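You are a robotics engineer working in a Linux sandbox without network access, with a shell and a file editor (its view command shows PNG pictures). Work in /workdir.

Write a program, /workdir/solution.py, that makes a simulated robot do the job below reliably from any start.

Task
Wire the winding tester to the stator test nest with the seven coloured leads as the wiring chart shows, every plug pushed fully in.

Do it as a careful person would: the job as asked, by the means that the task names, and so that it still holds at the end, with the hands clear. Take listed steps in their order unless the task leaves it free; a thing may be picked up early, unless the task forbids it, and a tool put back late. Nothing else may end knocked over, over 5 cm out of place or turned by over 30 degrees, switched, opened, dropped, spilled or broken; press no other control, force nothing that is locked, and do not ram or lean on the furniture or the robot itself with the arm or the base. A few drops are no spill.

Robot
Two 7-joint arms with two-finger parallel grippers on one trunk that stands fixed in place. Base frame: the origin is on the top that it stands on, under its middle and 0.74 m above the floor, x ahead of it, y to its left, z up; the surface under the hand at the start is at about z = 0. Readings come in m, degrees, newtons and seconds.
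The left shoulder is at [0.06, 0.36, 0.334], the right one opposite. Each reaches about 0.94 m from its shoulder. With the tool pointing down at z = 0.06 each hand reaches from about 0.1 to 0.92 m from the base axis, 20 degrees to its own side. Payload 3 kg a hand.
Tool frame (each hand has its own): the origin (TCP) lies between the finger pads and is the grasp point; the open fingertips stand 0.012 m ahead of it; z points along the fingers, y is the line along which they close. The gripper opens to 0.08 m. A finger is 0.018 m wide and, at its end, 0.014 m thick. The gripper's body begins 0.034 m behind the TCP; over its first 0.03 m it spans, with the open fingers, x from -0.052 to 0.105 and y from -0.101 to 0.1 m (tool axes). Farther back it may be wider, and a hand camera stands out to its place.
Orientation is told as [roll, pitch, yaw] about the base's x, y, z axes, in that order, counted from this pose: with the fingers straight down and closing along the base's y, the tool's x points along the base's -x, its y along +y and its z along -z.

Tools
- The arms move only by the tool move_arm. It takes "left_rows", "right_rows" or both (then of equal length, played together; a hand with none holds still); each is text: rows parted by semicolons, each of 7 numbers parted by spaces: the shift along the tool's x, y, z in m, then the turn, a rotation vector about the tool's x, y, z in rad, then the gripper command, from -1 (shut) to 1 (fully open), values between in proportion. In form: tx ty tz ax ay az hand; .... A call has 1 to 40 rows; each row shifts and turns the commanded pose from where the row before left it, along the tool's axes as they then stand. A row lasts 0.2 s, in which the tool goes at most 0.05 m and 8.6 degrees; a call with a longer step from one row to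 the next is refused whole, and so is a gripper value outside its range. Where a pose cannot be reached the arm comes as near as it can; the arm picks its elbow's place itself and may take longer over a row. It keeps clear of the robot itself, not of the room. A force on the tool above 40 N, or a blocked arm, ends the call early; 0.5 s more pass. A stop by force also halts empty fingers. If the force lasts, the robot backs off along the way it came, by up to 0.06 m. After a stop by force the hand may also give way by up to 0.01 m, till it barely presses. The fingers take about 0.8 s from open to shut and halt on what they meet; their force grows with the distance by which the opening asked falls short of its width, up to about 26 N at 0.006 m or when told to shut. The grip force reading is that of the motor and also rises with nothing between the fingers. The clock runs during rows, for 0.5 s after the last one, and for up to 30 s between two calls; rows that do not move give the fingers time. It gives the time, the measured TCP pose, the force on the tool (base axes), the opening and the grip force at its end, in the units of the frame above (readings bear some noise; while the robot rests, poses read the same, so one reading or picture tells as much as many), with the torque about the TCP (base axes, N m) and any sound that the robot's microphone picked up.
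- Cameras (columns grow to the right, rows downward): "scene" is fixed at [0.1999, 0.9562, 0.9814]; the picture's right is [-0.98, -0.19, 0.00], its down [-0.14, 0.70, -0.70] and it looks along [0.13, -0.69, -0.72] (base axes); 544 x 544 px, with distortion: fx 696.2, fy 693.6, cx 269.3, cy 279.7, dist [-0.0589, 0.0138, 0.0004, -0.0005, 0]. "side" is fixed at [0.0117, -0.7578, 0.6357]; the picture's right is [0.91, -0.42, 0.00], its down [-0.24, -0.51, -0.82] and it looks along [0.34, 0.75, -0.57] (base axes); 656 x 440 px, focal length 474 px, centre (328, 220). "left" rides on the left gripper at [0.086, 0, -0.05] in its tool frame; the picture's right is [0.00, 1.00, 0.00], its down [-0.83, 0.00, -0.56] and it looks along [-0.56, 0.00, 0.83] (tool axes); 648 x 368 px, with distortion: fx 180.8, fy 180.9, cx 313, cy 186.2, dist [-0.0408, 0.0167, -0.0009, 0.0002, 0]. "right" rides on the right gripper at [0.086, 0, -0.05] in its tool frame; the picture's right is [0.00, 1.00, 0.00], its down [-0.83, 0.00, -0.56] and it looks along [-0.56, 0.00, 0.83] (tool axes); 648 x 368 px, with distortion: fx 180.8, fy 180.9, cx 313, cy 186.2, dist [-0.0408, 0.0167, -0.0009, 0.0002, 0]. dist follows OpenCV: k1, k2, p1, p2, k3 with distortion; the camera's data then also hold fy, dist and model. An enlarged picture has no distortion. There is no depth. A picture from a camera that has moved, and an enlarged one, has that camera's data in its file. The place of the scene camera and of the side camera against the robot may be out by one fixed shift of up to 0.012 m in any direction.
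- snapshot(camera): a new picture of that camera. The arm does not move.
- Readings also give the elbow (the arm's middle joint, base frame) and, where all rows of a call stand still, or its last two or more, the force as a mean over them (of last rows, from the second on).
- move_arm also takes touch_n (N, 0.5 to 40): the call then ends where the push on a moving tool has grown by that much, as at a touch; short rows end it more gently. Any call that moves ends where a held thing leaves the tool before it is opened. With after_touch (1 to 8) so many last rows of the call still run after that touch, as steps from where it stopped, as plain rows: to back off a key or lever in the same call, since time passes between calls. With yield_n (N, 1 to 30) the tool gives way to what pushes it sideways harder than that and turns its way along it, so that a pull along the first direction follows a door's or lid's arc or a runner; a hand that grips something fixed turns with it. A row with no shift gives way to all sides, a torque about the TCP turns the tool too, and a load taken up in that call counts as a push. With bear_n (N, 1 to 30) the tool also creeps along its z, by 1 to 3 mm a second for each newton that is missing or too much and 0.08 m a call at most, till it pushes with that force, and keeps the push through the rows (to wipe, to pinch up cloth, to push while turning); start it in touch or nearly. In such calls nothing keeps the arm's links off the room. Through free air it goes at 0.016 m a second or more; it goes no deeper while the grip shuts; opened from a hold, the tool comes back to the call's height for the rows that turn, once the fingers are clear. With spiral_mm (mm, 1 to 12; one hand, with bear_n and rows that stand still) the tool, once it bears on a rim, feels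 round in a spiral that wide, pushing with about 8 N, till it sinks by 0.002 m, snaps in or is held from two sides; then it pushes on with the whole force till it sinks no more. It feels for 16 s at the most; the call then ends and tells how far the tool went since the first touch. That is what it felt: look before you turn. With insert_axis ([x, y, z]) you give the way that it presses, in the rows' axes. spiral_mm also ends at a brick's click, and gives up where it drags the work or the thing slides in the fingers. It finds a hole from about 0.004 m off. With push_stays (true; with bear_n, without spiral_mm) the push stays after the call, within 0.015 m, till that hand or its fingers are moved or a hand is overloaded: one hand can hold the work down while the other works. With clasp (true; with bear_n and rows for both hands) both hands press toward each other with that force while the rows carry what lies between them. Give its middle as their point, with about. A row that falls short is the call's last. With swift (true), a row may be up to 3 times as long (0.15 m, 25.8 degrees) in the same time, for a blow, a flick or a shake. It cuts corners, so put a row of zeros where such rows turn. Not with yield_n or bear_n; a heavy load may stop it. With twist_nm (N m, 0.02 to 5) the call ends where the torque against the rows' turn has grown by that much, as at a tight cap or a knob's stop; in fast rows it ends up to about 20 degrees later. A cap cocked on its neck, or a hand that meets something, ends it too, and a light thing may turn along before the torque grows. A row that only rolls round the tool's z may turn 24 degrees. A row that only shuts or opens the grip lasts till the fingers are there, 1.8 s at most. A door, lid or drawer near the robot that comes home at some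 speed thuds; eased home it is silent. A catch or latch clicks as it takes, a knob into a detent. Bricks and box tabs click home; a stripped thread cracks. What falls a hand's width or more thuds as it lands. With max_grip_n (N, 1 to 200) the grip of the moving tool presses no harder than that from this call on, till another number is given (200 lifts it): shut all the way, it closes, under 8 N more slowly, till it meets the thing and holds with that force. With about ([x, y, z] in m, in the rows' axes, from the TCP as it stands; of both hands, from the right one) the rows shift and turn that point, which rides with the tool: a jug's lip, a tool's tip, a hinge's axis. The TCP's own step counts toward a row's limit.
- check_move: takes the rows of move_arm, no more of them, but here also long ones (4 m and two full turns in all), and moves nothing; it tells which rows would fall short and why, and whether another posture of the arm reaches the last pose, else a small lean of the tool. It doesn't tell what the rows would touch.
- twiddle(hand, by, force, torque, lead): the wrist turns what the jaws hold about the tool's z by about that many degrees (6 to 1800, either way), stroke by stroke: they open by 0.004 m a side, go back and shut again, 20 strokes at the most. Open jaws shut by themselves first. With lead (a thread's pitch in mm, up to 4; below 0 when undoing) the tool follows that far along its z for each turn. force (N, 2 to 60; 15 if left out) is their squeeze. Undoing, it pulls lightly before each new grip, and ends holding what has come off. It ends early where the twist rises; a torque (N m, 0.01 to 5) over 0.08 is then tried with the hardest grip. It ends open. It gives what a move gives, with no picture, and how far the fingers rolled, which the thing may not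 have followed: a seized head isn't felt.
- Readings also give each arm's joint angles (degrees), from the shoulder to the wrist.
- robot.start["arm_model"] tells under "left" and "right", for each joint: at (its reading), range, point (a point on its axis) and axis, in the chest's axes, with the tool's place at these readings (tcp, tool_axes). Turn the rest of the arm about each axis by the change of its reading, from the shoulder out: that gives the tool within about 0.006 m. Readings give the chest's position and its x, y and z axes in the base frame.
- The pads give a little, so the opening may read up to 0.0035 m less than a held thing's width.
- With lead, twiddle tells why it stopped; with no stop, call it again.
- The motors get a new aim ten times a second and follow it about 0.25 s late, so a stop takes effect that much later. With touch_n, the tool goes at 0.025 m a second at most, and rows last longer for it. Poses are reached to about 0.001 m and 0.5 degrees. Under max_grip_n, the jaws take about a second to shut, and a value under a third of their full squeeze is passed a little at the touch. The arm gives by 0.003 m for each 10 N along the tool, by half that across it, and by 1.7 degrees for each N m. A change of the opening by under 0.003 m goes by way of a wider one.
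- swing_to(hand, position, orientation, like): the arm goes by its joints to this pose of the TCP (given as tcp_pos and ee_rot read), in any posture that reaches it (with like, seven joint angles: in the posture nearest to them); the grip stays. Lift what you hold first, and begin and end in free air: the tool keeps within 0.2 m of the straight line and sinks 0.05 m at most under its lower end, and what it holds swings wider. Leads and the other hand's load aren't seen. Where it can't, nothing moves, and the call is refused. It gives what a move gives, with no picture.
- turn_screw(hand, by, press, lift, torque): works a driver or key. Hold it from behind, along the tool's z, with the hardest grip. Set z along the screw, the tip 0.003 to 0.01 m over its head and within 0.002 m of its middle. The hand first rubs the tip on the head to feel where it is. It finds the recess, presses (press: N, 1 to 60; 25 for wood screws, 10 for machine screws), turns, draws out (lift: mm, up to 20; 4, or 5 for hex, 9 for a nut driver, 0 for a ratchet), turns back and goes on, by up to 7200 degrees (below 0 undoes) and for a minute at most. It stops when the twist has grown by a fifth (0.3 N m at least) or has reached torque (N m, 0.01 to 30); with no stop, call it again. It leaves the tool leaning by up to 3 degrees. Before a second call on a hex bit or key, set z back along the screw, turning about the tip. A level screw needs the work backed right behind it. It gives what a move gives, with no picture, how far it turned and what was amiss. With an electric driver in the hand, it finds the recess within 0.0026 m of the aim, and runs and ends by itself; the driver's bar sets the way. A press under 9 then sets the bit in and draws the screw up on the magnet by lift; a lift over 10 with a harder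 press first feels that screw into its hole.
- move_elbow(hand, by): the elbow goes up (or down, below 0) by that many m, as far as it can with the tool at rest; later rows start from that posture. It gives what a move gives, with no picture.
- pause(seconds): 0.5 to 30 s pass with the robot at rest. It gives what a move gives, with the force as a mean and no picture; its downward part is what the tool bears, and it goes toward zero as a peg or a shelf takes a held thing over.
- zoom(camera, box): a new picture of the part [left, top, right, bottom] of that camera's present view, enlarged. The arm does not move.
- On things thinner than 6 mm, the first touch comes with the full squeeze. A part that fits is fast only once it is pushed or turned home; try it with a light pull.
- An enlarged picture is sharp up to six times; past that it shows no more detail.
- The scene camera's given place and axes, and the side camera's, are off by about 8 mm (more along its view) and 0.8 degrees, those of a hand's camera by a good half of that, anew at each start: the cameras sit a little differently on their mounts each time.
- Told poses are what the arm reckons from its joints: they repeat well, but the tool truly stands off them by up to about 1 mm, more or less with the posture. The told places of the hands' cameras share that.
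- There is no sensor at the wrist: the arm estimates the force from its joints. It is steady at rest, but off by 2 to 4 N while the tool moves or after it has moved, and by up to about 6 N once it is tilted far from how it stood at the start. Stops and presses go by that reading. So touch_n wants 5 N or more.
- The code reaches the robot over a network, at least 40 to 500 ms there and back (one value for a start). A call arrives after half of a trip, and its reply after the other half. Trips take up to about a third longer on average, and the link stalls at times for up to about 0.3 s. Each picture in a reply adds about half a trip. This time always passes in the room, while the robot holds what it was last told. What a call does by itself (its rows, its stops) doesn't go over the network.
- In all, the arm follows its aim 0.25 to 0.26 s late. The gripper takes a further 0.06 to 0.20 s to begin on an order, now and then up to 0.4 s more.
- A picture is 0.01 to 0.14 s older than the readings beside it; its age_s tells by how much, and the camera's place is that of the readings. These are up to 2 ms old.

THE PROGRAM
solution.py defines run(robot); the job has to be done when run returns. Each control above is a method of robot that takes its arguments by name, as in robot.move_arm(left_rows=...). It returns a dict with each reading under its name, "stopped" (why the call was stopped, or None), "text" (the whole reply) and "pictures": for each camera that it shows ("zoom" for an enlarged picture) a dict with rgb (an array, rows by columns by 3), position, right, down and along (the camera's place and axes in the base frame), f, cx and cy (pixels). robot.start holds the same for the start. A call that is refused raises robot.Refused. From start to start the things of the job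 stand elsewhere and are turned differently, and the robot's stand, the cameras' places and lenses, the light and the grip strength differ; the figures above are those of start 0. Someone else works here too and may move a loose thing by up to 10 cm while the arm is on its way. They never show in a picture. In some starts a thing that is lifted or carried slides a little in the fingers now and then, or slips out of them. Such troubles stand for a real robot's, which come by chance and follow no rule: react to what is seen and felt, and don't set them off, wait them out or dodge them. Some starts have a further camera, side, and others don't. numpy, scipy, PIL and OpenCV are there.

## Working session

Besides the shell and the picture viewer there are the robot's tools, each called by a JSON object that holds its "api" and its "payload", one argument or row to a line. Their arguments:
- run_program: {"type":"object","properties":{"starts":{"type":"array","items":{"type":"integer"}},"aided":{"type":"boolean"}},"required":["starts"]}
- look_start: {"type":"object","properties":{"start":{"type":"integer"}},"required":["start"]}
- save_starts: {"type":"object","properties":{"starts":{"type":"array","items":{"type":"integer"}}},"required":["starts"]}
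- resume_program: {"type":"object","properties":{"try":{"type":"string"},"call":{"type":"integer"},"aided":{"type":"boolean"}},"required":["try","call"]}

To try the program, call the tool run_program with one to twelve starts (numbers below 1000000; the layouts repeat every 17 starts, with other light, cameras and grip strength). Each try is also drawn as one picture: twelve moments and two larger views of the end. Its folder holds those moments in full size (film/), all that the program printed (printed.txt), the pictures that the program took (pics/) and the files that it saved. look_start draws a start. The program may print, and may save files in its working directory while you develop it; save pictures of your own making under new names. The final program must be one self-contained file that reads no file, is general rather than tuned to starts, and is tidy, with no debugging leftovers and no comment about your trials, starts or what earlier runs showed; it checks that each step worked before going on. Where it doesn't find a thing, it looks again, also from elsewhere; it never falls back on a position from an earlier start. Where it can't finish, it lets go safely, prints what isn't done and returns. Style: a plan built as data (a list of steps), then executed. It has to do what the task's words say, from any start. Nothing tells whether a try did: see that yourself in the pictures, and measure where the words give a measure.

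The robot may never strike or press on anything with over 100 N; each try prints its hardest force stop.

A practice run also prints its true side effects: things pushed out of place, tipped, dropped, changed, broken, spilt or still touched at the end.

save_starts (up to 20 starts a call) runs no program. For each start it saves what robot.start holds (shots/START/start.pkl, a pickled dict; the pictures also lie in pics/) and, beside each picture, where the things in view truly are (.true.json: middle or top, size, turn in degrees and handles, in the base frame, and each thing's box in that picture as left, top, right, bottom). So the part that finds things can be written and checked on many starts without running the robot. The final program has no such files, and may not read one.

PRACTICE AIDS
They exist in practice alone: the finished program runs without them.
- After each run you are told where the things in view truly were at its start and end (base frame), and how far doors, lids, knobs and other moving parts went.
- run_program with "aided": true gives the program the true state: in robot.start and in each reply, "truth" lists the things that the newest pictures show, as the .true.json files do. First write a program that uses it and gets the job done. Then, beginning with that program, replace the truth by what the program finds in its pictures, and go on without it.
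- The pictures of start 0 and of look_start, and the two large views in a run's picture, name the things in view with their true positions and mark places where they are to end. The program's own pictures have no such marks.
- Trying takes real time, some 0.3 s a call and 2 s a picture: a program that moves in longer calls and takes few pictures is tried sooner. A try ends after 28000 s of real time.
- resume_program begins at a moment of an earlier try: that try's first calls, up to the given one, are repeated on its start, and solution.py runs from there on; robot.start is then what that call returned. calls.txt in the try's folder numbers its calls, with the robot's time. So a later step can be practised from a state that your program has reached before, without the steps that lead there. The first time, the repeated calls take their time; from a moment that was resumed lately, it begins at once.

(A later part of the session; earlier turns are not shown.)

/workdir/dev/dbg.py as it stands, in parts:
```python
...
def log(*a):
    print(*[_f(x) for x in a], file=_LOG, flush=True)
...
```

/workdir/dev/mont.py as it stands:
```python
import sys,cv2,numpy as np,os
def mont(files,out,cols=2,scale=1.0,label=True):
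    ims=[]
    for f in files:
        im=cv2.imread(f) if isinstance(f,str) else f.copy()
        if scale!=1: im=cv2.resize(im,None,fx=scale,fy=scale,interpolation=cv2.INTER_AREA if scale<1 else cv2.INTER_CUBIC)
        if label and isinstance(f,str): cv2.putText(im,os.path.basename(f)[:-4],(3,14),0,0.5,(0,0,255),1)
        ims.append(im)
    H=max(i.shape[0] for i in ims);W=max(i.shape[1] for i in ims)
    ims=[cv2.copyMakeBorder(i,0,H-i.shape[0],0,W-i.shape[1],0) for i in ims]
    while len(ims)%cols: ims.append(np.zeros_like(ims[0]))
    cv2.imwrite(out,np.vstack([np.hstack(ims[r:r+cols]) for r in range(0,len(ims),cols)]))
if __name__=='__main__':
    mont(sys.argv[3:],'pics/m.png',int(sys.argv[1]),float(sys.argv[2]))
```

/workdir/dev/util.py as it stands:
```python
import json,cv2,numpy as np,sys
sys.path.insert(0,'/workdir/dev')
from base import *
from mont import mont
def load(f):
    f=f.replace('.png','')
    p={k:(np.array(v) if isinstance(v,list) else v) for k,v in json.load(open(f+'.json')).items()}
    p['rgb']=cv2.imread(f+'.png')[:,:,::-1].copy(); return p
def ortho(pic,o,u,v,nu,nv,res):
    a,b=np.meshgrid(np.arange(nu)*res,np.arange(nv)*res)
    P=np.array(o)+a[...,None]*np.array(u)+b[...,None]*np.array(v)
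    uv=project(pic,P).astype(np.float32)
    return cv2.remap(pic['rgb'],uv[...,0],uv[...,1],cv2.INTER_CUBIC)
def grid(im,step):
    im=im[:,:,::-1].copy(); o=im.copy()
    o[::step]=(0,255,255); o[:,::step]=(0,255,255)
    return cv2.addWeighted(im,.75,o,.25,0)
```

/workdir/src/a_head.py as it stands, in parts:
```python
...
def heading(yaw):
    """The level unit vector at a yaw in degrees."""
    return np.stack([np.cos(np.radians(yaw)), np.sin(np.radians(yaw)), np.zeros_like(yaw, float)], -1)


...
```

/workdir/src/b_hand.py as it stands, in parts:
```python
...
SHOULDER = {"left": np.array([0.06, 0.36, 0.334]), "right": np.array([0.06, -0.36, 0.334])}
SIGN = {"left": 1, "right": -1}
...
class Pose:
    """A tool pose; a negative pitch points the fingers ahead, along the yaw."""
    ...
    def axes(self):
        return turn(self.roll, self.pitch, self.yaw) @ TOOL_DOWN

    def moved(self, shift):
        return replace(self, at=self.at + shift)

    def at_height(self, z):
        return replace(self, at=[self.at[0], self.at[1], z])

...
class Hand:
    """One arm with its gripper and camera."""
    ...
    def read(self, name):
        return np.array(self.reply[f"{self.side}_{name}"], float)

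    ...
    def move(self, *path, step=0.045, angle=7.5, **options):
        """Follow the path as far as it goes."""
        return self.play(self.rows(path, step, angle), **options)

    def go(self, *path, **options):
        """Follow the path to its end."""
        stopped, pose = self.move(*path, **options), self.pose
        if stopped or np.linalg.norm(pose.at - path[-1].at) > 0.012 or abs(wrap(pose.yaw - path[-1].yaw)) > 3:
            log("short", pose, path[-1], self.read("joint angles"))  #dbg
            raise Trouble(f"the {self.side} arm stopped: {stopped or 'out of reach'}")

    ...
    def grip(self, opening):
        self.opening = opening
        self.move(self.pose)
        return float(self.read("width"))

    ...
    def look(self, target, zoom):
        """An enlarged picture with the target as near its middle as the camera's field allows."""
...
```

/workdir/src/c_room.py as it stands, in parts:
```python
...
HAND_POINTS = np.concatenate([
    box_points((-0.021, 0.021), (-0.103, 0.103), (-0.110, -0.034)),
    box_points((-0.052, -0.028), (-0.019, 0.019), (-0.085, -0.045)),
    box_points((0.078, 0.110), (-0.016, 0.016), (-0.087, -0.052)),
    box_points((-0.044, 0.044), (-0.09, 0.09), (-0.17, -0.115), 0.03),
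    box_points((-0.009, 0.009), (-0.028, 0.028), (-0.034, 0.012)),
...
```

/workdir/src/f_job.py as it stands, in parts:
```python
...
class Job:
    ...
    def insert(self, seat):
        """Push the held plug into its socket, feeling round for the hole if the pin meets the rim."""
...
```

{"api": "run_program", "payload": {
  "starts": [5]
}}

```text
start 5: the program ran to its end; ended at 43 s after 150 calls; force stops 0; side effects: none; picture: runs/015_start5/film.png
truly, at the start (base frame, m): white test lead middle [0.18, -0.281, 0.003]; white plug middle [0.221, -0.016, 0.006], turned -52.0 degrees; white plug middle [0.18, -0.55, 0.006], turned 180.0 degrees; red test lead middle [0.175, -0.06, 0.003]; red plug middle [0.115, 0.203, 0.006], turned 79.0 degrees; red plug middle [0.24, -0.323, 0.006], turned 130.0 degrees; green test lead middle [0.378, -0.314, 0.003]; green plug middle [0.413, -0.046, 0.006], turned 101.0 degrees; green plug middle [0.346, -0.582, 0.006], turned 4.0 degrees; black test lead middle [0.26, -0.16, 0.003]; black plug middle [0.211, 0.106, 0.006], turned -167.0 degrees; black plug middle [0.307, -0.425, 0.006], turned 48.0 degrees; yellow test lead middle [0.35, -0.101, 0.003]; yellow plug middle [0.29, 0.163, 0.006], turned -173.0 degrees; yellow plug middle [0.427, -0.359, 0.006], turned -167.0 degrees; orange test lead middle [0.362, -0.108, 0.004]
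truly, at the end (base frame, m): white test lead middle [0.18, -0.281, 0.003]; white plug middle [0.221, -0.016, 0.006], turned -52.0 degrees; white plug middle [0.18, -0.55, 0.006], turned 180.0 degrees; red test lead middle [0.175, -0.06, 0.003]; red plug middle [0.24, -0.323, 0.006], turned 130.0 degrees; green test lead middle [0.378, -0.314, 0.003]; green plug middle [0.413, -0.046, 0.006], turned 101.0 degrees; green plug middle [0.346, -0.582, 0.006], turned 4.0 degrees; black test lead middle [0.26, -0.16, 0.003]; black plug middle [0.211, 0.106, 0.006], turned -167.0 degrees; black plug middle [0.307, -0.425, 0.006], turned 48.0 degrees; yellow test lead middle [0.35, -0.101, 0.003]; yellow plug middle [0.29, 0.163, 0.006], turned -173.0 degrees; yellow plug middle [0.427, -0.359, 0.006], turned -167.0 degrees; orange test lead middle [0.362, -0.108, 0.004]; orange plug middle [0.351, 0.155, 0.007], turned -162.0 degrees
```

```bash
cd /workdir; cat runs/014_start10/log.txt | cut -c1-120; cut -c1-250 runs/015_start5/log.txt; python3 dev/mont.py 3 0.85 runs/014_start10/a?.jpg
```

```text
a0 Pose([0.2602, 0.138, 0.0127] y119.7 p-0.4 r-0.1) 0.0031 [-0.3, 0.1, 1.9]
a1 Pose([0.182, 0.1936, 0.1416] y120.0 p0.0 r-0.1) 0.0031 [0.2, -1.3, -0.1]
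a2 Pose([0.2099, 0.1466, 0.0845] y120.0 p-0.1 r-0.1) 0.0031 [-1.0, 0.4, 1.4]
a3 Pose([0.2372, 0.099, 0.0262] y119.5 p0.3 r0.1) 0.0031 [-0.3, 0.9, 1.5]
a4 Pose([0.237, 0.0989, 0.026] y119.5 p0.4 r0.1) 0.056 [-0.5, 1.0, 1.4]
a5 Pose([0.2365, 0.0987, 0.0602] y119.5 p0.4 r0.1) 0.056 [0.1, 0.9, -0.5]
a6 Pose([0.2373, 0.0989, 0.13] y119.5 p0.4 r0.1) 0.056 [-0.4, 0.3, 0.8]
elbow [-0.01, -0.3279, 0.6509] [-11.5, -27.7, 12.1, 164.6, 12.0, 26.9, -9.9]
0.057 -16 right hand would fall short: row 13, 14, 15, 16 (row 13: the arm would meet the robot's body; short by 0.007 m and 0.0 degrees; no clear posture reaches the last pose from here; it does with the tool turned by [-20.0, 21.0, -6.0] degrees ab
0.088 -16 right hand would fall short: row 15, 16 (row 15: the arm would meet the robot's body; short by 0.006 m and 0.0 degrees; no clear posture reaches the last pose from here; it does with the tool turned by [0.0, 15.0, 0.0] degrees about the bas
0.15 -16 right hand would fall short: row 7, 8, 9, 10, 11, 12, 13, 14, 15, 16 (row 7: joint 4 at its end (1 is at the shoulder); short by 0.008 m and 0.0 degrees; another posture of the arm reaches the last pose)
0.088 0 right hand would fall short: row 13, 14, 15, 16 (row 13: joint 4 at its end (1 is at the shoulder); short by 0.013 m and 0.0 degrees; another posture of the arm reaches the last pose)
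elbow [0.0051, -0.139, 0.5681] [-57.6, -49.8, 61.4, 159.6, 62.4, 49.1, -44.5]
0.057 -16 right hand would fall short: row 15, 16 (row 15: the arm would meet the robot's body; short by 0.01 m and 0.0 degrees; no clear posture reaches the last pose from here; it does with the tool turned by [-20.0, 21.0, -6.0] degrees about the b
0.088 -16 right hand would fall short: row 15, 16 (row 15: the arm would meet the robot's body; short by 0.006 m and 0.0 degrees; no clear posture reaches the last pose from here; it does with the tool turned by [0.0, 15.0, 0.0] degrees about the bas
0.15 -16 right hand would fall short: row 7, 8, 9, 10, 11, 12, 13, 14, 15, 16 (row 7: joint 4 at its end (1 is at the shoulder); short by 0.008 m and 0.0 degrees; another posture of the arm reaches the last pose)
0.088 0 right hand would fall short: row 12, 13, 14, 15, 16 (row 12: joint 4 at its end (1 is at the shoulder); short by 0.004 m and 0.0 degrees; another posture of the arm reaches the last pose)
elbow [0.0198, -0.0822, 0.501] [-66.1, -64.0, 67.5, 158.3, 72.5, 62.7, -50.0]
0.057 -16 right hand would fall short: row 13, 14, 15, 16 (row 13: the arm would meet the robot's body; short by 0.004 m and 0.0 degrees; no clear posture reaches the last pose from here; it does with the tool turned by [-20.0, 21.0, -6.0] degrees ab
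0.088 -16 right hand would fall short: row 15, 16 (row 15: the arm would meet the robot's body; short by 0.006 m and 0.0 degrees; no clear posture reaches the last pose from here; it does with the tool turned by [0.0, 15.0, 0.0] degrees about the bas
0.15 -16 right hand would fall short: row 7, 8, 9, 10, 11, 12, 13, 14, 15, 16 (row 7: joint 4 at its end (1 is at the shoulder); short by 0.008 m and 0.0 degrees; another posture of the arm reaches the last pose)
0.088 0 right hand would fall short: row 12, 13, 14, 15, 16 (row 12: joint 4 at its end (1 is at the shoulder); short by 0.004 m and 0.0 degrees; another posture of the arm reaches the last pose)
0.41 Pose([0.4105, -0.3697, 0.2201] y0.1 p-15.7 r-0.2) [0.3067, 43.2349] [-21.0, -32.9, 27.2, 171.5, 31.3, 25.6, -22.7] [3.7, 2.0, 2.8]
0.4 Pose([0.3999, -0.3703, 0.2197] y0.1 p-16.2 r-0.3) [0.2947, 43.1087] [-19.7, -35.4, 26.4, 173.6, 32.1, 25.8, -23.1] [2.4, 1.1, -0.6]
0.39 Pose([0.3898, -0.3697, 0.2197] y-0.1 p-15.8 r0.3) [0.2865, 42.7621] [-28.2, -41.0, 37.9, 173.6, 45.7, 32.2, -31.9] [-0.6, -0.2, 0.5]
0.38 Pose([0.3799, -0.3702, 0.2205] y-0.0 p-16.3 r0.1) [0.2755, 42.6899] [-37.6, -50.6, 49.9, 173.8, 59.3, 41.6, -40.5] [2.0, -0.6, 2.4]
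0.37 Pose([0.3696, -0.3694, 0.2199] y-0.1 p-15.7 r-0.3) [0.2676, 43.1438] [-46.4, -65.0, 60.4, 173.8, 70.0, 56.4, -46.1] [1.9, 1.0, 1.7]
0.36 Pose([0.3697, -0.3695, 0.2202] y-0.1 p-15.7 r-0.2) [0.2678, 43.0404] [-46.5, -64.9, 60.3, 173.7, 69.9, 56.5, -46.1] [2.1, 1.4, 1.0]
0.35 Pose([0.3697, -0.3695, 0.2202] y-0.1 p-15.7 r-0.2) [0.2678, 43.0404] [-46.5, -64.9, 60.3, 173.7, 69.9, 56.5, -46.1] [2.3, 1.3, 1.1]
0.4 Pose([0.4005, -0.3704, 0.22] y-0.2 p-16.1 r0.2) [0.2957, 42.7905] [-53.2, -59.3, 63.8, 168.5, 71.8, 53.5, -48.6] [0.7, 0.6, 0.9]
0.43 Pose([0.4301, -0.37, 0.2193] y-0.2 p-16.1 r0.1) [0.324, 43.1389] [-59.0, -54.3, 67.2, 163.5, 71.9, 50.7, -49.3] [2.5, -1.2, 0.9]
swing refused
```

View /workdir/pics/m.png

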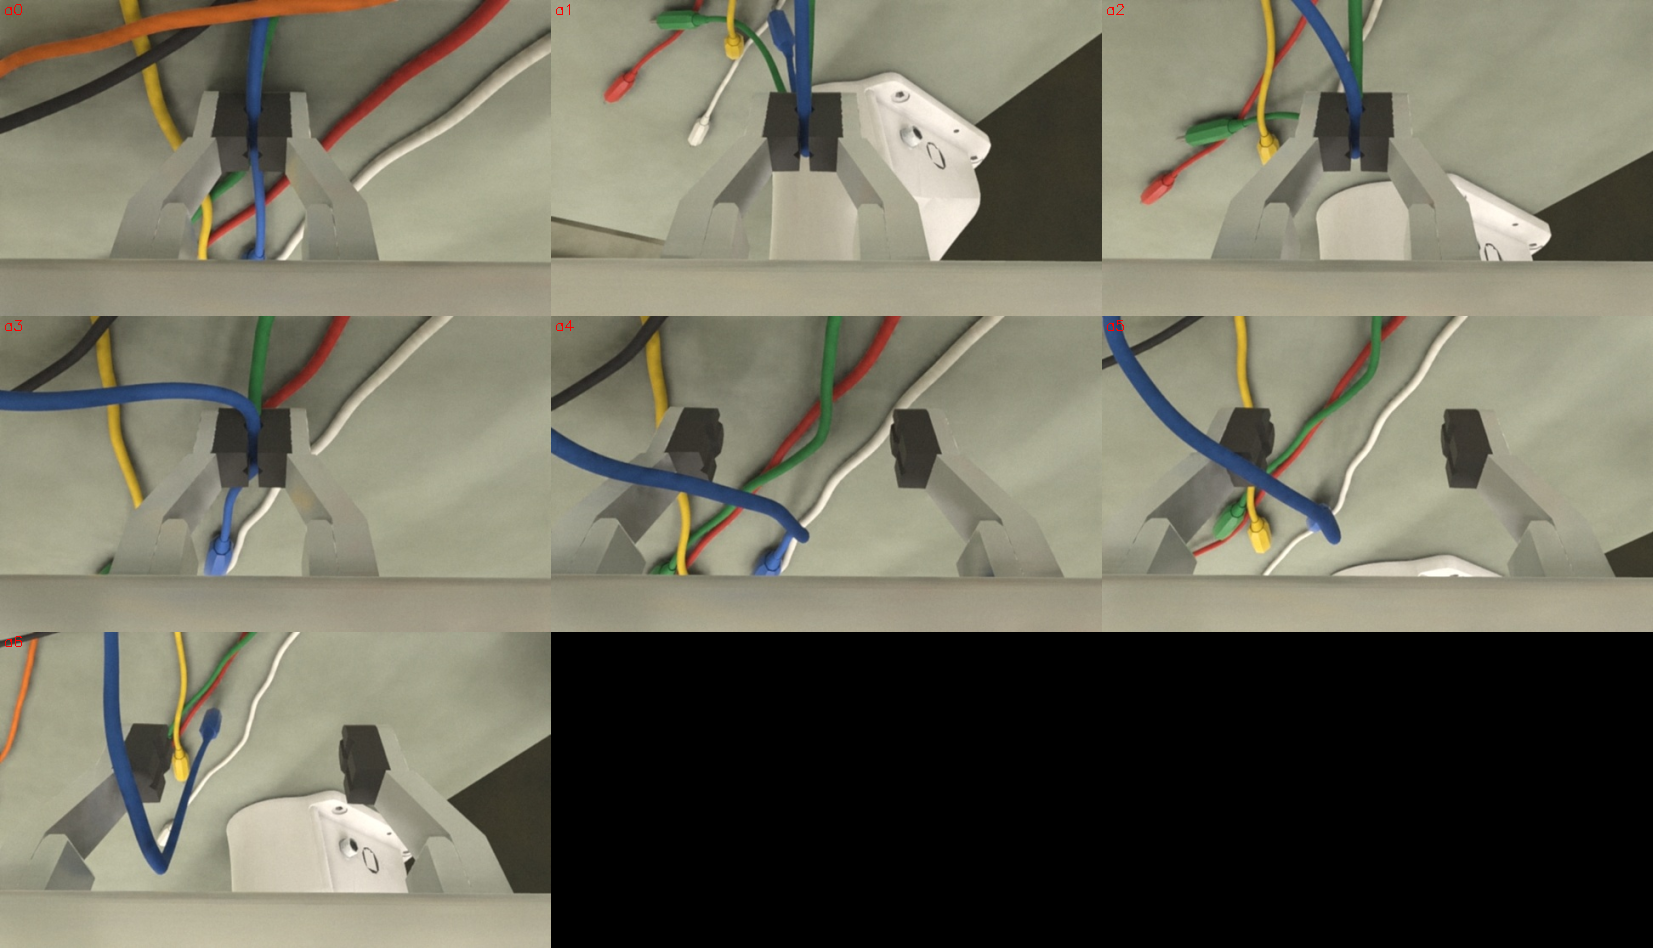

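```bash
cd /workdir; cat > /tmp/probe.py <<'E'
import sys,re; sys.path.insert(0,'/workdir/dev')
from off import *
out=pickle.load(open('/workdir/runs/015_start5/probe.pkl','rb'))
rec=[]
for yaw,z,p,ang,ats,t in out:
    m=re.search(r'\(row (\d+): ([^;]*)',t)
    if not m: continue
    k=int(m.group(1))-1
    if k==0 or 'other arm' not in m.group(2):
        if k==0 or 'joint' not in m.group(2) and 'reach' not in m.group(2): print('skip',yaw,z,p,ang,k,m.group(2))
        continue
    pose=Pose(ats[k-1],yaw,p); pts=pose.at+HAND_POINTS@pose.axes.T
    rec.append((yaw,z,p,ang,pts))
S=SHOULDER['left']
def d_old(pts): return (np.linalg.norm((pts-S)[:,:2],axis=1)-0.105).min()
for z in (0.015,0.135,0.22):
  for ang in (-90,-60,-30,0):
    print(z,ang,' '.join('%d/%d:%.0f'%(r[0],r[2],1000*d_old(r[4])) for r in rec if r[1]==z and r[3]==ang))
E
python3 /tmp/probe.py; grep -m3 '^swung' runs/011_start10/log.txt
```

```text
skip 0 0.015 0 -90 15 the arm would meet the robot's body
skip 0 0.015 0 -60 14 the arm would meet the robot's body
skip 0 0.015 0 0 13 the arm would meet the robot's body
skip 0 0.015 -16 -90 0 the arm would meet the robot's body
skip 0 0.015 -16 -60 13 the arm would meet the robot's body
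skip 0 0.015 -16 -30 13 the arm would meet the robot's body
skip 0 0.015 -16 0 11 the arm would meet the robot's body
skip 45 0.015 0 -90 15 the arm would meet the robot's body
skip 45 0.015 0 -60 13 the arm would meet the robot's body
skip 45 0.015 0 0 17 the arm would meet the robot's body
skip 45 0.015 -16 -90 2 the arm would meet the robot's body
skip 45 0.015 -16 -60 14 the arm would meet the robot's body
skip 45 0.015 -16 -30 12 the arm would meet the robot's body
skip 45 0.015 -16 0 15 the arm would meet the robot's body
skip 90 0.015 0 -90 20 the arm would meet the robot's body
skip 90 0.015 0 -60 18 the arm would meet the robot's body
skip 90 0.015 0 0 13 the arm would meet the robot's body
skip 90 0.015 -16 -90 0 the arm would meet the robot's body
skip 90 0.015 -16 -60 19 the arm would meet the robot's body
skip 90 0.015 -16 0 13 the arm would meet the robot's body
skip 90 0.135 -16 -60 20 the arm would meet the robot's body
skip 90 0.135 -16 -30 18 the arm would meet the robot's body
skip 135 0.015 0 -90 20 the arm would meet the robot's body
skip 135 0.015 0 -60 18 the arm would meet the robot's body
skip 135 0.015 0 -30 18 the arm would meet the robot's body
skip 135 0.015 0 0 17 the arm would meet the robot's body
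skip 135 0.015 -16 -60 19 the arm would meet the robot's body
skip 135 0.015 -16 -30 19 the arm would meet the robot's body
skip 135 0.015 -16 0 18 the arm would meet the robot's body
skip 135 0.135 -16 -30 21 the arm would meet the robot's body
skip 135 0.135 -16 0 19 the arm would meet the robot's body
skip 180 0.015 0 -90 15 the arm would meet the robot's body
skip 180 0.015 0 -60 14 the arm would meet the robot's body
skip 180 0.015 0 -30 18 the arm would meet the robot's body
skip 180 0.015 0 0 18 the arm would meet the robot's body
skip 180 0.015 -16 -90 16 the arm would meet the robot's body
skip 180 0.015 -16 -30 19 the arm would meet the robot's body
skip 180 0.015 -16 0 0 the arm is stretched
skip 180 0.135 -16 -30 20 the arm would meet the robot's body
skip 180 0.135 -16 0 0 the arm is stretched
skip 180 0.22 -16 0 0 joint 3 at its end (1 is at the shoulder)
0.015 -90 
0.015 -60 180/-16:-1
0.015 -30 0/0:9 45/0:0 90/0:5 90/-16:-1
0.015 0 
0.135 -90 0/0:-43 0/-16:-13 45/0:-39 45/-16:-44 90/0:-8 135/0:1 180/0:-43 180/-16:-27
0.135 -60 0/0:-45 0/-16:-12 45/0:-40 45/-16:-35 90/0:-10 135/0:-0 180/0:-45 180/-16:-27
0.135 -30 0/0:-43 0/-16:-29 45/0:-40 45/-16:-34 90/0:-45 135/0:-30 180/0:-36
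0.135 0 0/0:-35 0/-16:-15 45/0:-23 45/-16:-72 90/0:-38 90/-16:-38 135/0:-23 180/0:13
0.22 -90 0/0:-35 0/-16:6 45/0:29 45/-16:25 90/0:21 90/-16:14 135/0:10 180/0:0
0.22 -60 0/0:-25 0/-16:-21 45/0:20 45/-16:14 90/0:16 90/-16:13 135/0:20 135/-16:-6 180/0:-25 180/-16:-35
0.22 -30 0/0:-27 0/-16:-47 45/0:-50 45/-16:-34 90/0:-25 90/-16:-19 135/0:-20 180/0:-36
0.22 0 0/0:-35 0/-16:-15 45/0:-32 45/-16:-52 90/0:-28 90/-16:-38 135/0:-49 180/0:-27
swung left 6.4 [22.9, -30.1, 1.1, 149.5, 8.7, 79.0, 20.8]
swung right 8.4 [-4.1, -33.3, 25.7, 148.8, 19.3, 82.3, 9.6]
swung right 56.9 [-13.6, -29.8, 45.9, 140.2, 29.5, 82.7, 15.5]
```

```bash
cd /workdir; for r in 1 6 11; do echo; grep -v '^swung' runs/011_start$r/log.txt | sed -E "s/[][']//g; s/, / /g; s/(^|[^0-9])0\.([0-9])/\1.\2/g; s/(\.[0-9][0-9])[0-9]+/\1/g; s/ s[01]?\.[0-9]+//g; s/Plug//g; s/\.jpg//; s/map_/#/; s/y(-?[0-9]+)\.[0-9]/\1/g" | awk '/^==/{printf "\n%s", $0} /^lies/&&!h{if ($3>=0.03||$4>=0.06) printf " [%s %s]",$3,$4} /^hover/{h=1} /^==/{h=0} /^shift/{printf " SHIFT %s %s %s",substr($2,1,1),$(NF-3),$NF=="True"?"whole":""} /^lay/{printf " -> %s %s %d",$3,$4,$6} /^press/{printf " PRESS"} /^spiral/{printf " SPIRAL"} /^TROUBLE/{printf " TROUBLE"}' | cut -c1-150; done
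```

```text
== spread yellow 71.2 (.42 .24 91) (.43 -.33 -88) 2 #002 SHIFT r .01  -> .37 -.36 -78
== spread yellow 104.6 (.36 -.36 -85) (.42 .20 83) 1 #005 SHIFT l .02 whole -> .32 -.38 -74
== spread orange 150.9 (.39 .40 85) (.34 -.16 -107) 1 #008 SHIFT r .06 whole -> .33 .39 75
== spread blue 200.3 (.33 .28 89) (.37 -.28 -80) 1 #011 SHIFT l .06  -> .19 -.24 -104
== spread blue 234.2 (.19 -.23 -105) (.33 .29 97) 1 #014 SHIFT r .02  -> .19 .25 118
== spread black 268.5 (.30 .37 84) (.28 -.19 -84) 1 #017 SHIFT l .01  -> .16 -.14 -104
== yellow 306.5 (.32 -.38 -70) 66 (.15 .15 119) 66 #020
== yellow 347.0 (.13 .16 122) 66 #022
== orange 401.3 (.33 .4 73) 66 (.23 -.16 -97) 66 #024 [.26 .0] [.26 .0]
== orange 445.3 (.31 .29 67) 66 #026 SHIFT r .06  -> .17 .15 125
== orange 485.9 (.17 .15 133) 66 #029 [.05 .0] [.05 .0] SHIFT r .07  -> .20 .03 119
== orange 527.1 (.14 -.03 -162) 66 #032 PRESS
== blue 597.5 (.19 .26 109) 66 (.17 -.27 -111) 66 #034
== blue 642.4 (.18 -.26 -111) 66 #036
== black 695.2 (.17 -.19 -137) 66 (.17 .21 94) 66 #038
== black 738.6 (.16 -.22 -141) 66 #040
== green 791.3 (.26 -.32 -96) 66 (.26 .24 94) 66 #042
== green 834.6 (.26 -.31 -93) 66 #044
== red 886.1 (.25 .34 83) 66 (.23 -.22 -91) 66 #046
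== red 928.6 (.26 .38 73) 66 #048 SHIFT r .08  -> .31 .33 80
== red 968.3 (.33 .32 56) 66 #051
== white 1017.1 (.19 .34 77) 66 (.14 -.21 -84) 66 #053
== white 1059.6 (.17 .22 98) 66 #055


== spread black 74.6 (.41 .36 89) (.42 -.20 -93) 1 #002 SHIFT r .02 whole -> .21 .10 99
== spread blue 124.7 (.37 .24 91) (.44 -.31 -80) 2 #005 SHIFT r .06 whole TROUBLE
== spread blue 157.3 (.38 .24 92) (.44 -.31 -83) 2 #008 SHIFT r .09 whole -> .30 .32 81
== spread green 203.9 (.34 -.38 -63) (.44 .14 69) 1 #011 SHIFT l .10  -> .36 -.38 -74
== spread green 241.1 (.33 -.37 -109) (.31 -.37 -68) 1 #014 SHIFT l .02  -> .34 -.34 -89
== spread green 276.6 (.34 -.33 -103) (.32 -.37 -68) 1 #017 SHIFT l .01  -> .19 -.27 -123
== spread orange 313.3 (.35 .36 90) (.36 -.20 -88) 1 #020 SHIFT l .06  -> .16 -.21 -106
== spread orange 349.0 (.35 .31 79) (.16 -.21 -111) 1 #023 SHIFT r .06  -> .36 .38 78
== spread yellow 384.7 (.20 .27 119) (.30 -.28 -84) 1 #026 SHIFT r .02 whole -> .22 .22 98
== spread orange 437.1 (.29 -.30 -106) (.35 .25 83) 1 #029 SHIFT r .06  -> .21 .28 111
== black 479.3 (.30 -.46 -75) 66 (.21 .10 108) 66 #032
== black 525.3 (.28 -.36 -80) 66 #034 SHIFT l .17  -> .17 -.11 -138
== black 575.4 (.18 -.14 -135) 66 #037 [.32 .0] [.32 .0] SHIFT l .08  -> .16 -.21 -103
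== black 617.4 (.16 -.22 -106) 66 #040
== blue 670.8 (.30 -.18 -83) 66 (.30 .37 71) 66 #042 [.05 .0] [.05 .0] [.14 .0] [.14 .0] SHIFT r .01  TROUBLE
== blue 697.3 (.30 .37 71) 66 (.30 -.18 -83) 66 #045 [.13 .0] [.13 .0] [.05 .0] [.05 .0] SHIFT r .01  TROUBLE
== blue 723.4 (.30 -.18 -82) 66 (.30 .37 71) 66 #048 SHIFT r .02  TROUBLE
== blue 749.9 (.30 .37 72) 66 (.30 -.18 -83) 66 #051 [.09 .0] [.09 .0] [.07 .00] [.07 .00] SHIFT r .02  TROUBLE
== blue 778.0 (.30 -.18 -83) 66 (.30 .37 71) 66 #054 [.06 .0] [.06 .0] [.05 .0] [.05 .0] SHIFT r .01  -> .33 .36 81
== blue 816.6 (.30 -.18 -82) 66 (.35 .36 67) 66 #057 [.06 .0] [.06 .0]
== blue 860.2 (.29 -.19 -85) 66 #059 SPIRAL
== green 913.7 (.21 -.27 178) 66 (.31 -.41 -79) 66 #061
== green 957.9 (.20 -.22 -124) 66 #063
== orange 1015.9 (.29 -.26 -100) 66 (.21 .28 108) 66 #065
== orange 1061.3 (.28 -.26 -102) 66 #067 SHIFT l .02  -> .25 -.27 -101
== orange 1100.8 (.22 -.27 -114) 66 #070
== yellow 1152.5 (.31 -.30 -104) 66 (.21 .22 86) 66 #072
== yellow 1198.3 (.22 .22 94) 66 #074 SPIRAL PRESS
== red 1269.0 (.22 -.17 -105) 66 (.26 .39 87) 66 #076 [.06 .0] [.06 .0] SHIFT l .01  -> .24 -.19 -95
== red 1307.0 (.24 -.20 -93) 66 (.26 .36 86) 66 #079
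== red 1352.5 (.26 .39 91) 66 #081 SHIFT r .08  -> .31 .34 84
== red 1392.5 (.34 .34 47) 66 #084
== white 1442.5 (.18 .15 106) 66 (.16 -.00 -175) 66 #086
== white 1488.5 (.16 .01 -175) 41 #088


== spread yellow 81.5 (.42 .22 71) (.42 -.34 -90) 2 #002 SHIFT l .00  TROUBLE
== spread yellow 117.8 (.42 .22 72) (.42 -.34 -91) 2 #005 SHIFT l .00  TROUBLE
== spread yellow 155.5 (.42 -.34 -90) (.42 .22 72) 2 #008 SHIFT l .01  -> .21 .04 -199 TROUBLE
== spread yellow 202.8 (.21 .03 -177) (.42 -.36 -85) 1 #011 SHIFT r .08 whole -> .22 .10 100
== spread green 256.2 (.37 -.52 -91) (.44 .03 83) 1 #014 SHIFT r .02 whole -> .33 -.17 -73
== spread blue 316.1 (.33 .23 77) (.38 -.33 -76) 1 #017 SHIFT l .07  -> .22 -.25 -110
== yellow 364.3 (.23 .10 89) 66 (.27 -.42 -120) 66 #020
== yellow 413.3 (.29 -.36 -104) 66 #022 [.31 .0] [.31 .0] SHIFT l .07  -> .20 -.09 -155
== yellow 465.2 (.48 .32 84) 41 #025 SHIFT l .08  -> .38 .36 -271 TROUBLE
== yellow 509.1 (.46 .25 95) 47 #028 SHIFT l .01  -> .37 .36 -267
== yellow 555.1 (.43 .19 -77) 23 #031 PRESS
== green 641.8 (.18 .35 87) 66 (.32 -.17 -29) 66 #033 [.16 .0] [.16 .0] SHIFT l .10  -> .22 -.09 -81
== green 685.0 (.22 -.10 -81) 66 (.18 .46 88) 66 #036 SPIRAL PRESS
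== green 755.3 (.17 .19 96) 66 #038
== blue 817.1 (.34 .27 103) 66 (.22 -.24 -122) 66 #040 [.27 .0] [.27 .0]
== blue 869.0 (.38 .23 94) 66 #042 SHIFT r .02  -> .22 .18 114
== blue 915.4 (.21 .16 161) 66 #045 SPIRAL
== orange 985.5 (.33 .28 89) 66 (.15 -.17 -175) 66 #047 [.19 .0] [.19 .0]
== orange 1035.7 (.15 -.17 -175) 66 #049 [.19 .0] [.19 .0] SHIFT l .08  -> .22 -.27 -103
== orange 1082.0 (.18 -.24 -151) 66 #052
== black 1140.1 (.29 .21 87) 66 (.28 -.35 -88) 66 #054
== black 1190.3 (.28 -.35 -93) 66 #056
== red 1247.8 (.24 .34 84) 66 (.17 -.22 -97) 66 #058
== red 1296.0 (.23 .30 84) 54 #060 SHIFT r .06  -> .27 .26 87
== red 1338.3 (.28 .26 66) 51 #063
== white 1393.5 (.16 .21 96) 66 (.18 -.35 -81) 66 #065
== white 1443.0 (.18 -.37 -88) 66 #067 SHIFT l .12  -> .19 -.28 -107
== white 1487.3 (.21 -.28 -101) 66 #070 SHIFT l .02  -> .16 -.25 -102
== white 1529.2 (.17 -.26 -83) 66 #073 SHIFT l .06  -> .16 -.25 -100
== white 1569.7 (.17 -.25 -86) 66 #076 SHIFT l .06  -> .16 -.23 -93
== white 1612.2 (.17 -.23 -82) 66 #079 SHIFT l .06  -> .16 -.23 -97
== white 1654.1 (.17 -.23 -83) 66 #082 SHIFT l .02  -> .16 -.23 -93
== white 1695.0 (.17 -.24 -77) 66 #085 SHIFT l .06  -> .16 -.23 -94 TROUBLE
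== white 1737.5 (.17 -.23 -84) 66 #088 SHIFT l .06  -> .16 -.19 -94
== white 1778.1 (.18 -.19 -76) 66 #091
```

```bash
cd /workdir; cat > dev/exp3.py <<'E'
MODE = 0
def hands(robot):
    for s in SIGN:
        robot.start["pictures"][s] = robot.snapshot(camera=s)["pictures"][s]
    return {s: Hand(robot, s) for s in SIGN}
def shot(h, name):
    v = h.look(h.pose.at, 2.2)
    cv2.imwrite(name + '.jpg', np.clip(v.rgb[:, :, ::-1] * 1.4, 0, 255).astype(np.uint8))
    log(name, h.pose, h.read('width'), h.read('ft_force'))
def run(robot):
    H = hands(robot); h = H['right']; h.opening = 0
    h.go(h.pose.at_height(0.07), Pose([.1824, .1945, .1421], 119.7), step=0.022, angle=6, touch_n=12)
    if MODE == 0:
        h.go(Pose([.2369, .099, .026], 119.7), step=0.012, touch_n=12)
        h.grip(0.08); shot(h, 'a0')
        h.move(h.pose.at_height(0.14), step=0.025); shot(h, 'a1')
        for k, side in enumerate((-1, -1)):
            low = h.pose.at_height(0.035)
            off = low.moved(0.05 * side * heading(low.yaw + 90) + 0.03 * heading(low.yaw))
            h.move(low, off, step=0.01, touch_n=12); shot(h, f'a{2+2*k}')
            h.move(h.pose.at_height(0.14), step=0.025, touch_n=12); shot(h, f'a{3+2*k}')
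    else:
        h.go(Pose([.218, .132, .08], 119.7), step=0.012, touch_n=12); shot(h, 'b0')
        h.grip(0.08); shot(h, 'b1')
        h.move(h.pose.at_height(0.14), step=0.025); shot(h, 'b2')
E
cat src/a_head.py src/b_hand.py src/c_room.py src/d_map.py dev/dbg.py dev/exp3.py > solution.py; python3 -m py_compile solution.py
```

```text
(no output)
```

{"api": "resume_program", "payload": {
  "try": "011_start10",
  "call": 245
}}

```text
start 10: the program ran to its end; ended at 414 s after 16 calls; force stops 0; side effects: none; picture: runs/016_start10/film.png
truly, at the start (base frame, m): white test lead middle [0.197, 0.156, 0.003]; white plug middle [0.182, 0.425, 0.006], turned 174.0 degrees; white plug middle [0.213, -0.114, 0.006], turned 119.0 degrees; red test lead middle [0.239, 0.133, 0.005]; red plug middle [0.256, 0.4, 0.006], turned 169.0 degrees; red plug middle [0.277, -0.133, 0.006], turned 11.0 degrees; green test lead middle [0.25, 0.057, 0.004]; green plug middle [0.269, 0.327, 0.006], turned 180.0 degrees; green plug middle [0.241, -0.211, 0.006], turned 5.0 degrees; black test lead middle [0.435, 0.206, 0.003]; black plug middle [0.449, 0.476, 0.006], turned 171.0 degrees; black plug middle [0.421, -0.063, 0.006], turned 130.0 degrees; yellow test lead middle [0.317, 0.04, 0.003]; yellow plug middle [0.329, 0.31, 0.006], turned 174.0 degrees; yellow plug middle [0.307, -0.23, 0.006], turned 171.0 degrees; orange test lead middle [0.366, 0.159, 0.003]
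truly, at the end (base frame, m): white test lead middle [0.196, 0.156, 0.003]; white plug middle [0.182, 0.425, 0.006], turned 9.0 degrees; white plug middle [0.213, -0.114, 0.006], turned 112.0 degrees; red test lead middle [0.24, 0.133, 0.004]; red plug middle [0.263, 0.398, 0.006], turned -145.0 degrees; red plug middle [0.282, -0.131, 0.006], turned -121.0 degrees; green test lead middle [0.239, 0.021, 0.005]; green plug middle [0.24, 0.288, 0.006], turned 150.0 degrees; black test lead middle [0.322, 0.034, 0.019]; black plug middle [0.433, 0.208, 0.045], turned -90.0 degrees; black plug middle [0.433, -0.136, 0.045], turned -90.0 degrees; yellow test lead middle [0.292, 0.042, 0.003]; yellow plug middle [0.214, 0.297, 0.007], turned -65.0 degrees; orange test lead middle [0.334, 0.19, 0.007]; orange plug middle [0.378, 0.452, 0.006], turned 177.0 degrees; orange plug middle [0.199, -0.02, 0.01], turned -65.0 degrees
```

```bash
cd /workdir; sed -i 's/^MODE = 0/MODE = 1/' solution.py
```

```text
(no output)
```

{"api": "resume_program", "payload": {
  "try": "011_start10",
  "call": 245
}}

```text
start 10: the program ran to its end; ended at 387 s after 9 calls; force stops 0; side effects: none; picture: runs/017_start10/film.png
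truly, at the start (base frame, m): white test lead middle [0.197, 0.156, 0.003]; white plug middle [0.182, 0.425, 0.006], turned 174.0 degrees; white plug middle [0.213, -0.114, 0.006], turned 119.0 degrees; red test lead middle [0.239, 0.133, 0.005]; red plug middle [0.256, 0.4, 0.006], turned 169.0 degrees; red plug middle [0.277, -0.133, 0.006], turned 11.0 degrees; green test lead middle [0.25, 0.057, 0.004]; green plug middle [0.269, 0.327, 0.006], turned 180.0 degrees; green plug middle [0.241, -0.211, 0.006], turned 5.0 degrees; black test lead middle [0.435, 0.206, 0.003]; black plug middle [0.449, 0.476, 0.006], turned 171.0 degrees; black plug middle [0.421, -0.063, 0.006], turned 130.0 degrees; yellow test lead middle [0.317, 0.04, 0.003]; yellow plug middle [0.329, 0.31, 0.006], turned 174.0 degrees; yellow plug middle [0.307, -0.23, 0.006], turned 171.0 degrees; orange test lead middle [0.366, 0.159, 0.003]
truly, at the end (base frame, m): white test lead middle [0.195, 0.155, 0.003]; white plug middle [0.182, 0.425, 0.006], turned 147.0 degrees; white plug middle [0.213, -0.114, 0.006], turned 13.0 degrees; red test lead middle [0.241, 0.134, 0.004]; red plug middle [0.263, 0.399, 0.007], turned -109.0 degrees; red plug middle [0.282, -0.131, 0.006], turned -44.0 degrees; green test lead middle [0.223, 0.051, 0.004]; green plug middle [0.245, 0.301, 0.007], turned 154.0 degrees; black test lead middle [0.321, 0.031, 0.019]; black plug middle [0.433, 0.208, 0.045], turned -90.0 degrees; black plug middle [0.433, -0.136, 0.045], turned -90.0 degrees; yellow test lead middle [0.288, 0.043, 0.003]; yellow plug middle [0.221, 0.301, 0.008], turned -40.0 degrees; orange test lead middle [0.324, 0.198, 0.005]; orange plug middle [0.372, 0.459, 0.006], turned 178.0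 degrees; orange plug middle [0.185, -0.016, 0.007], turned -63.0 degrees
```

```bash
cd /workdir; ls -d runs/01[6-9]*; python3 dev/mont.py 3 0.85 runs/016_start10/a?.jpg runs/017_start10/b?.jpg
```

```text
runs/016_start10
runs/017_start10
```

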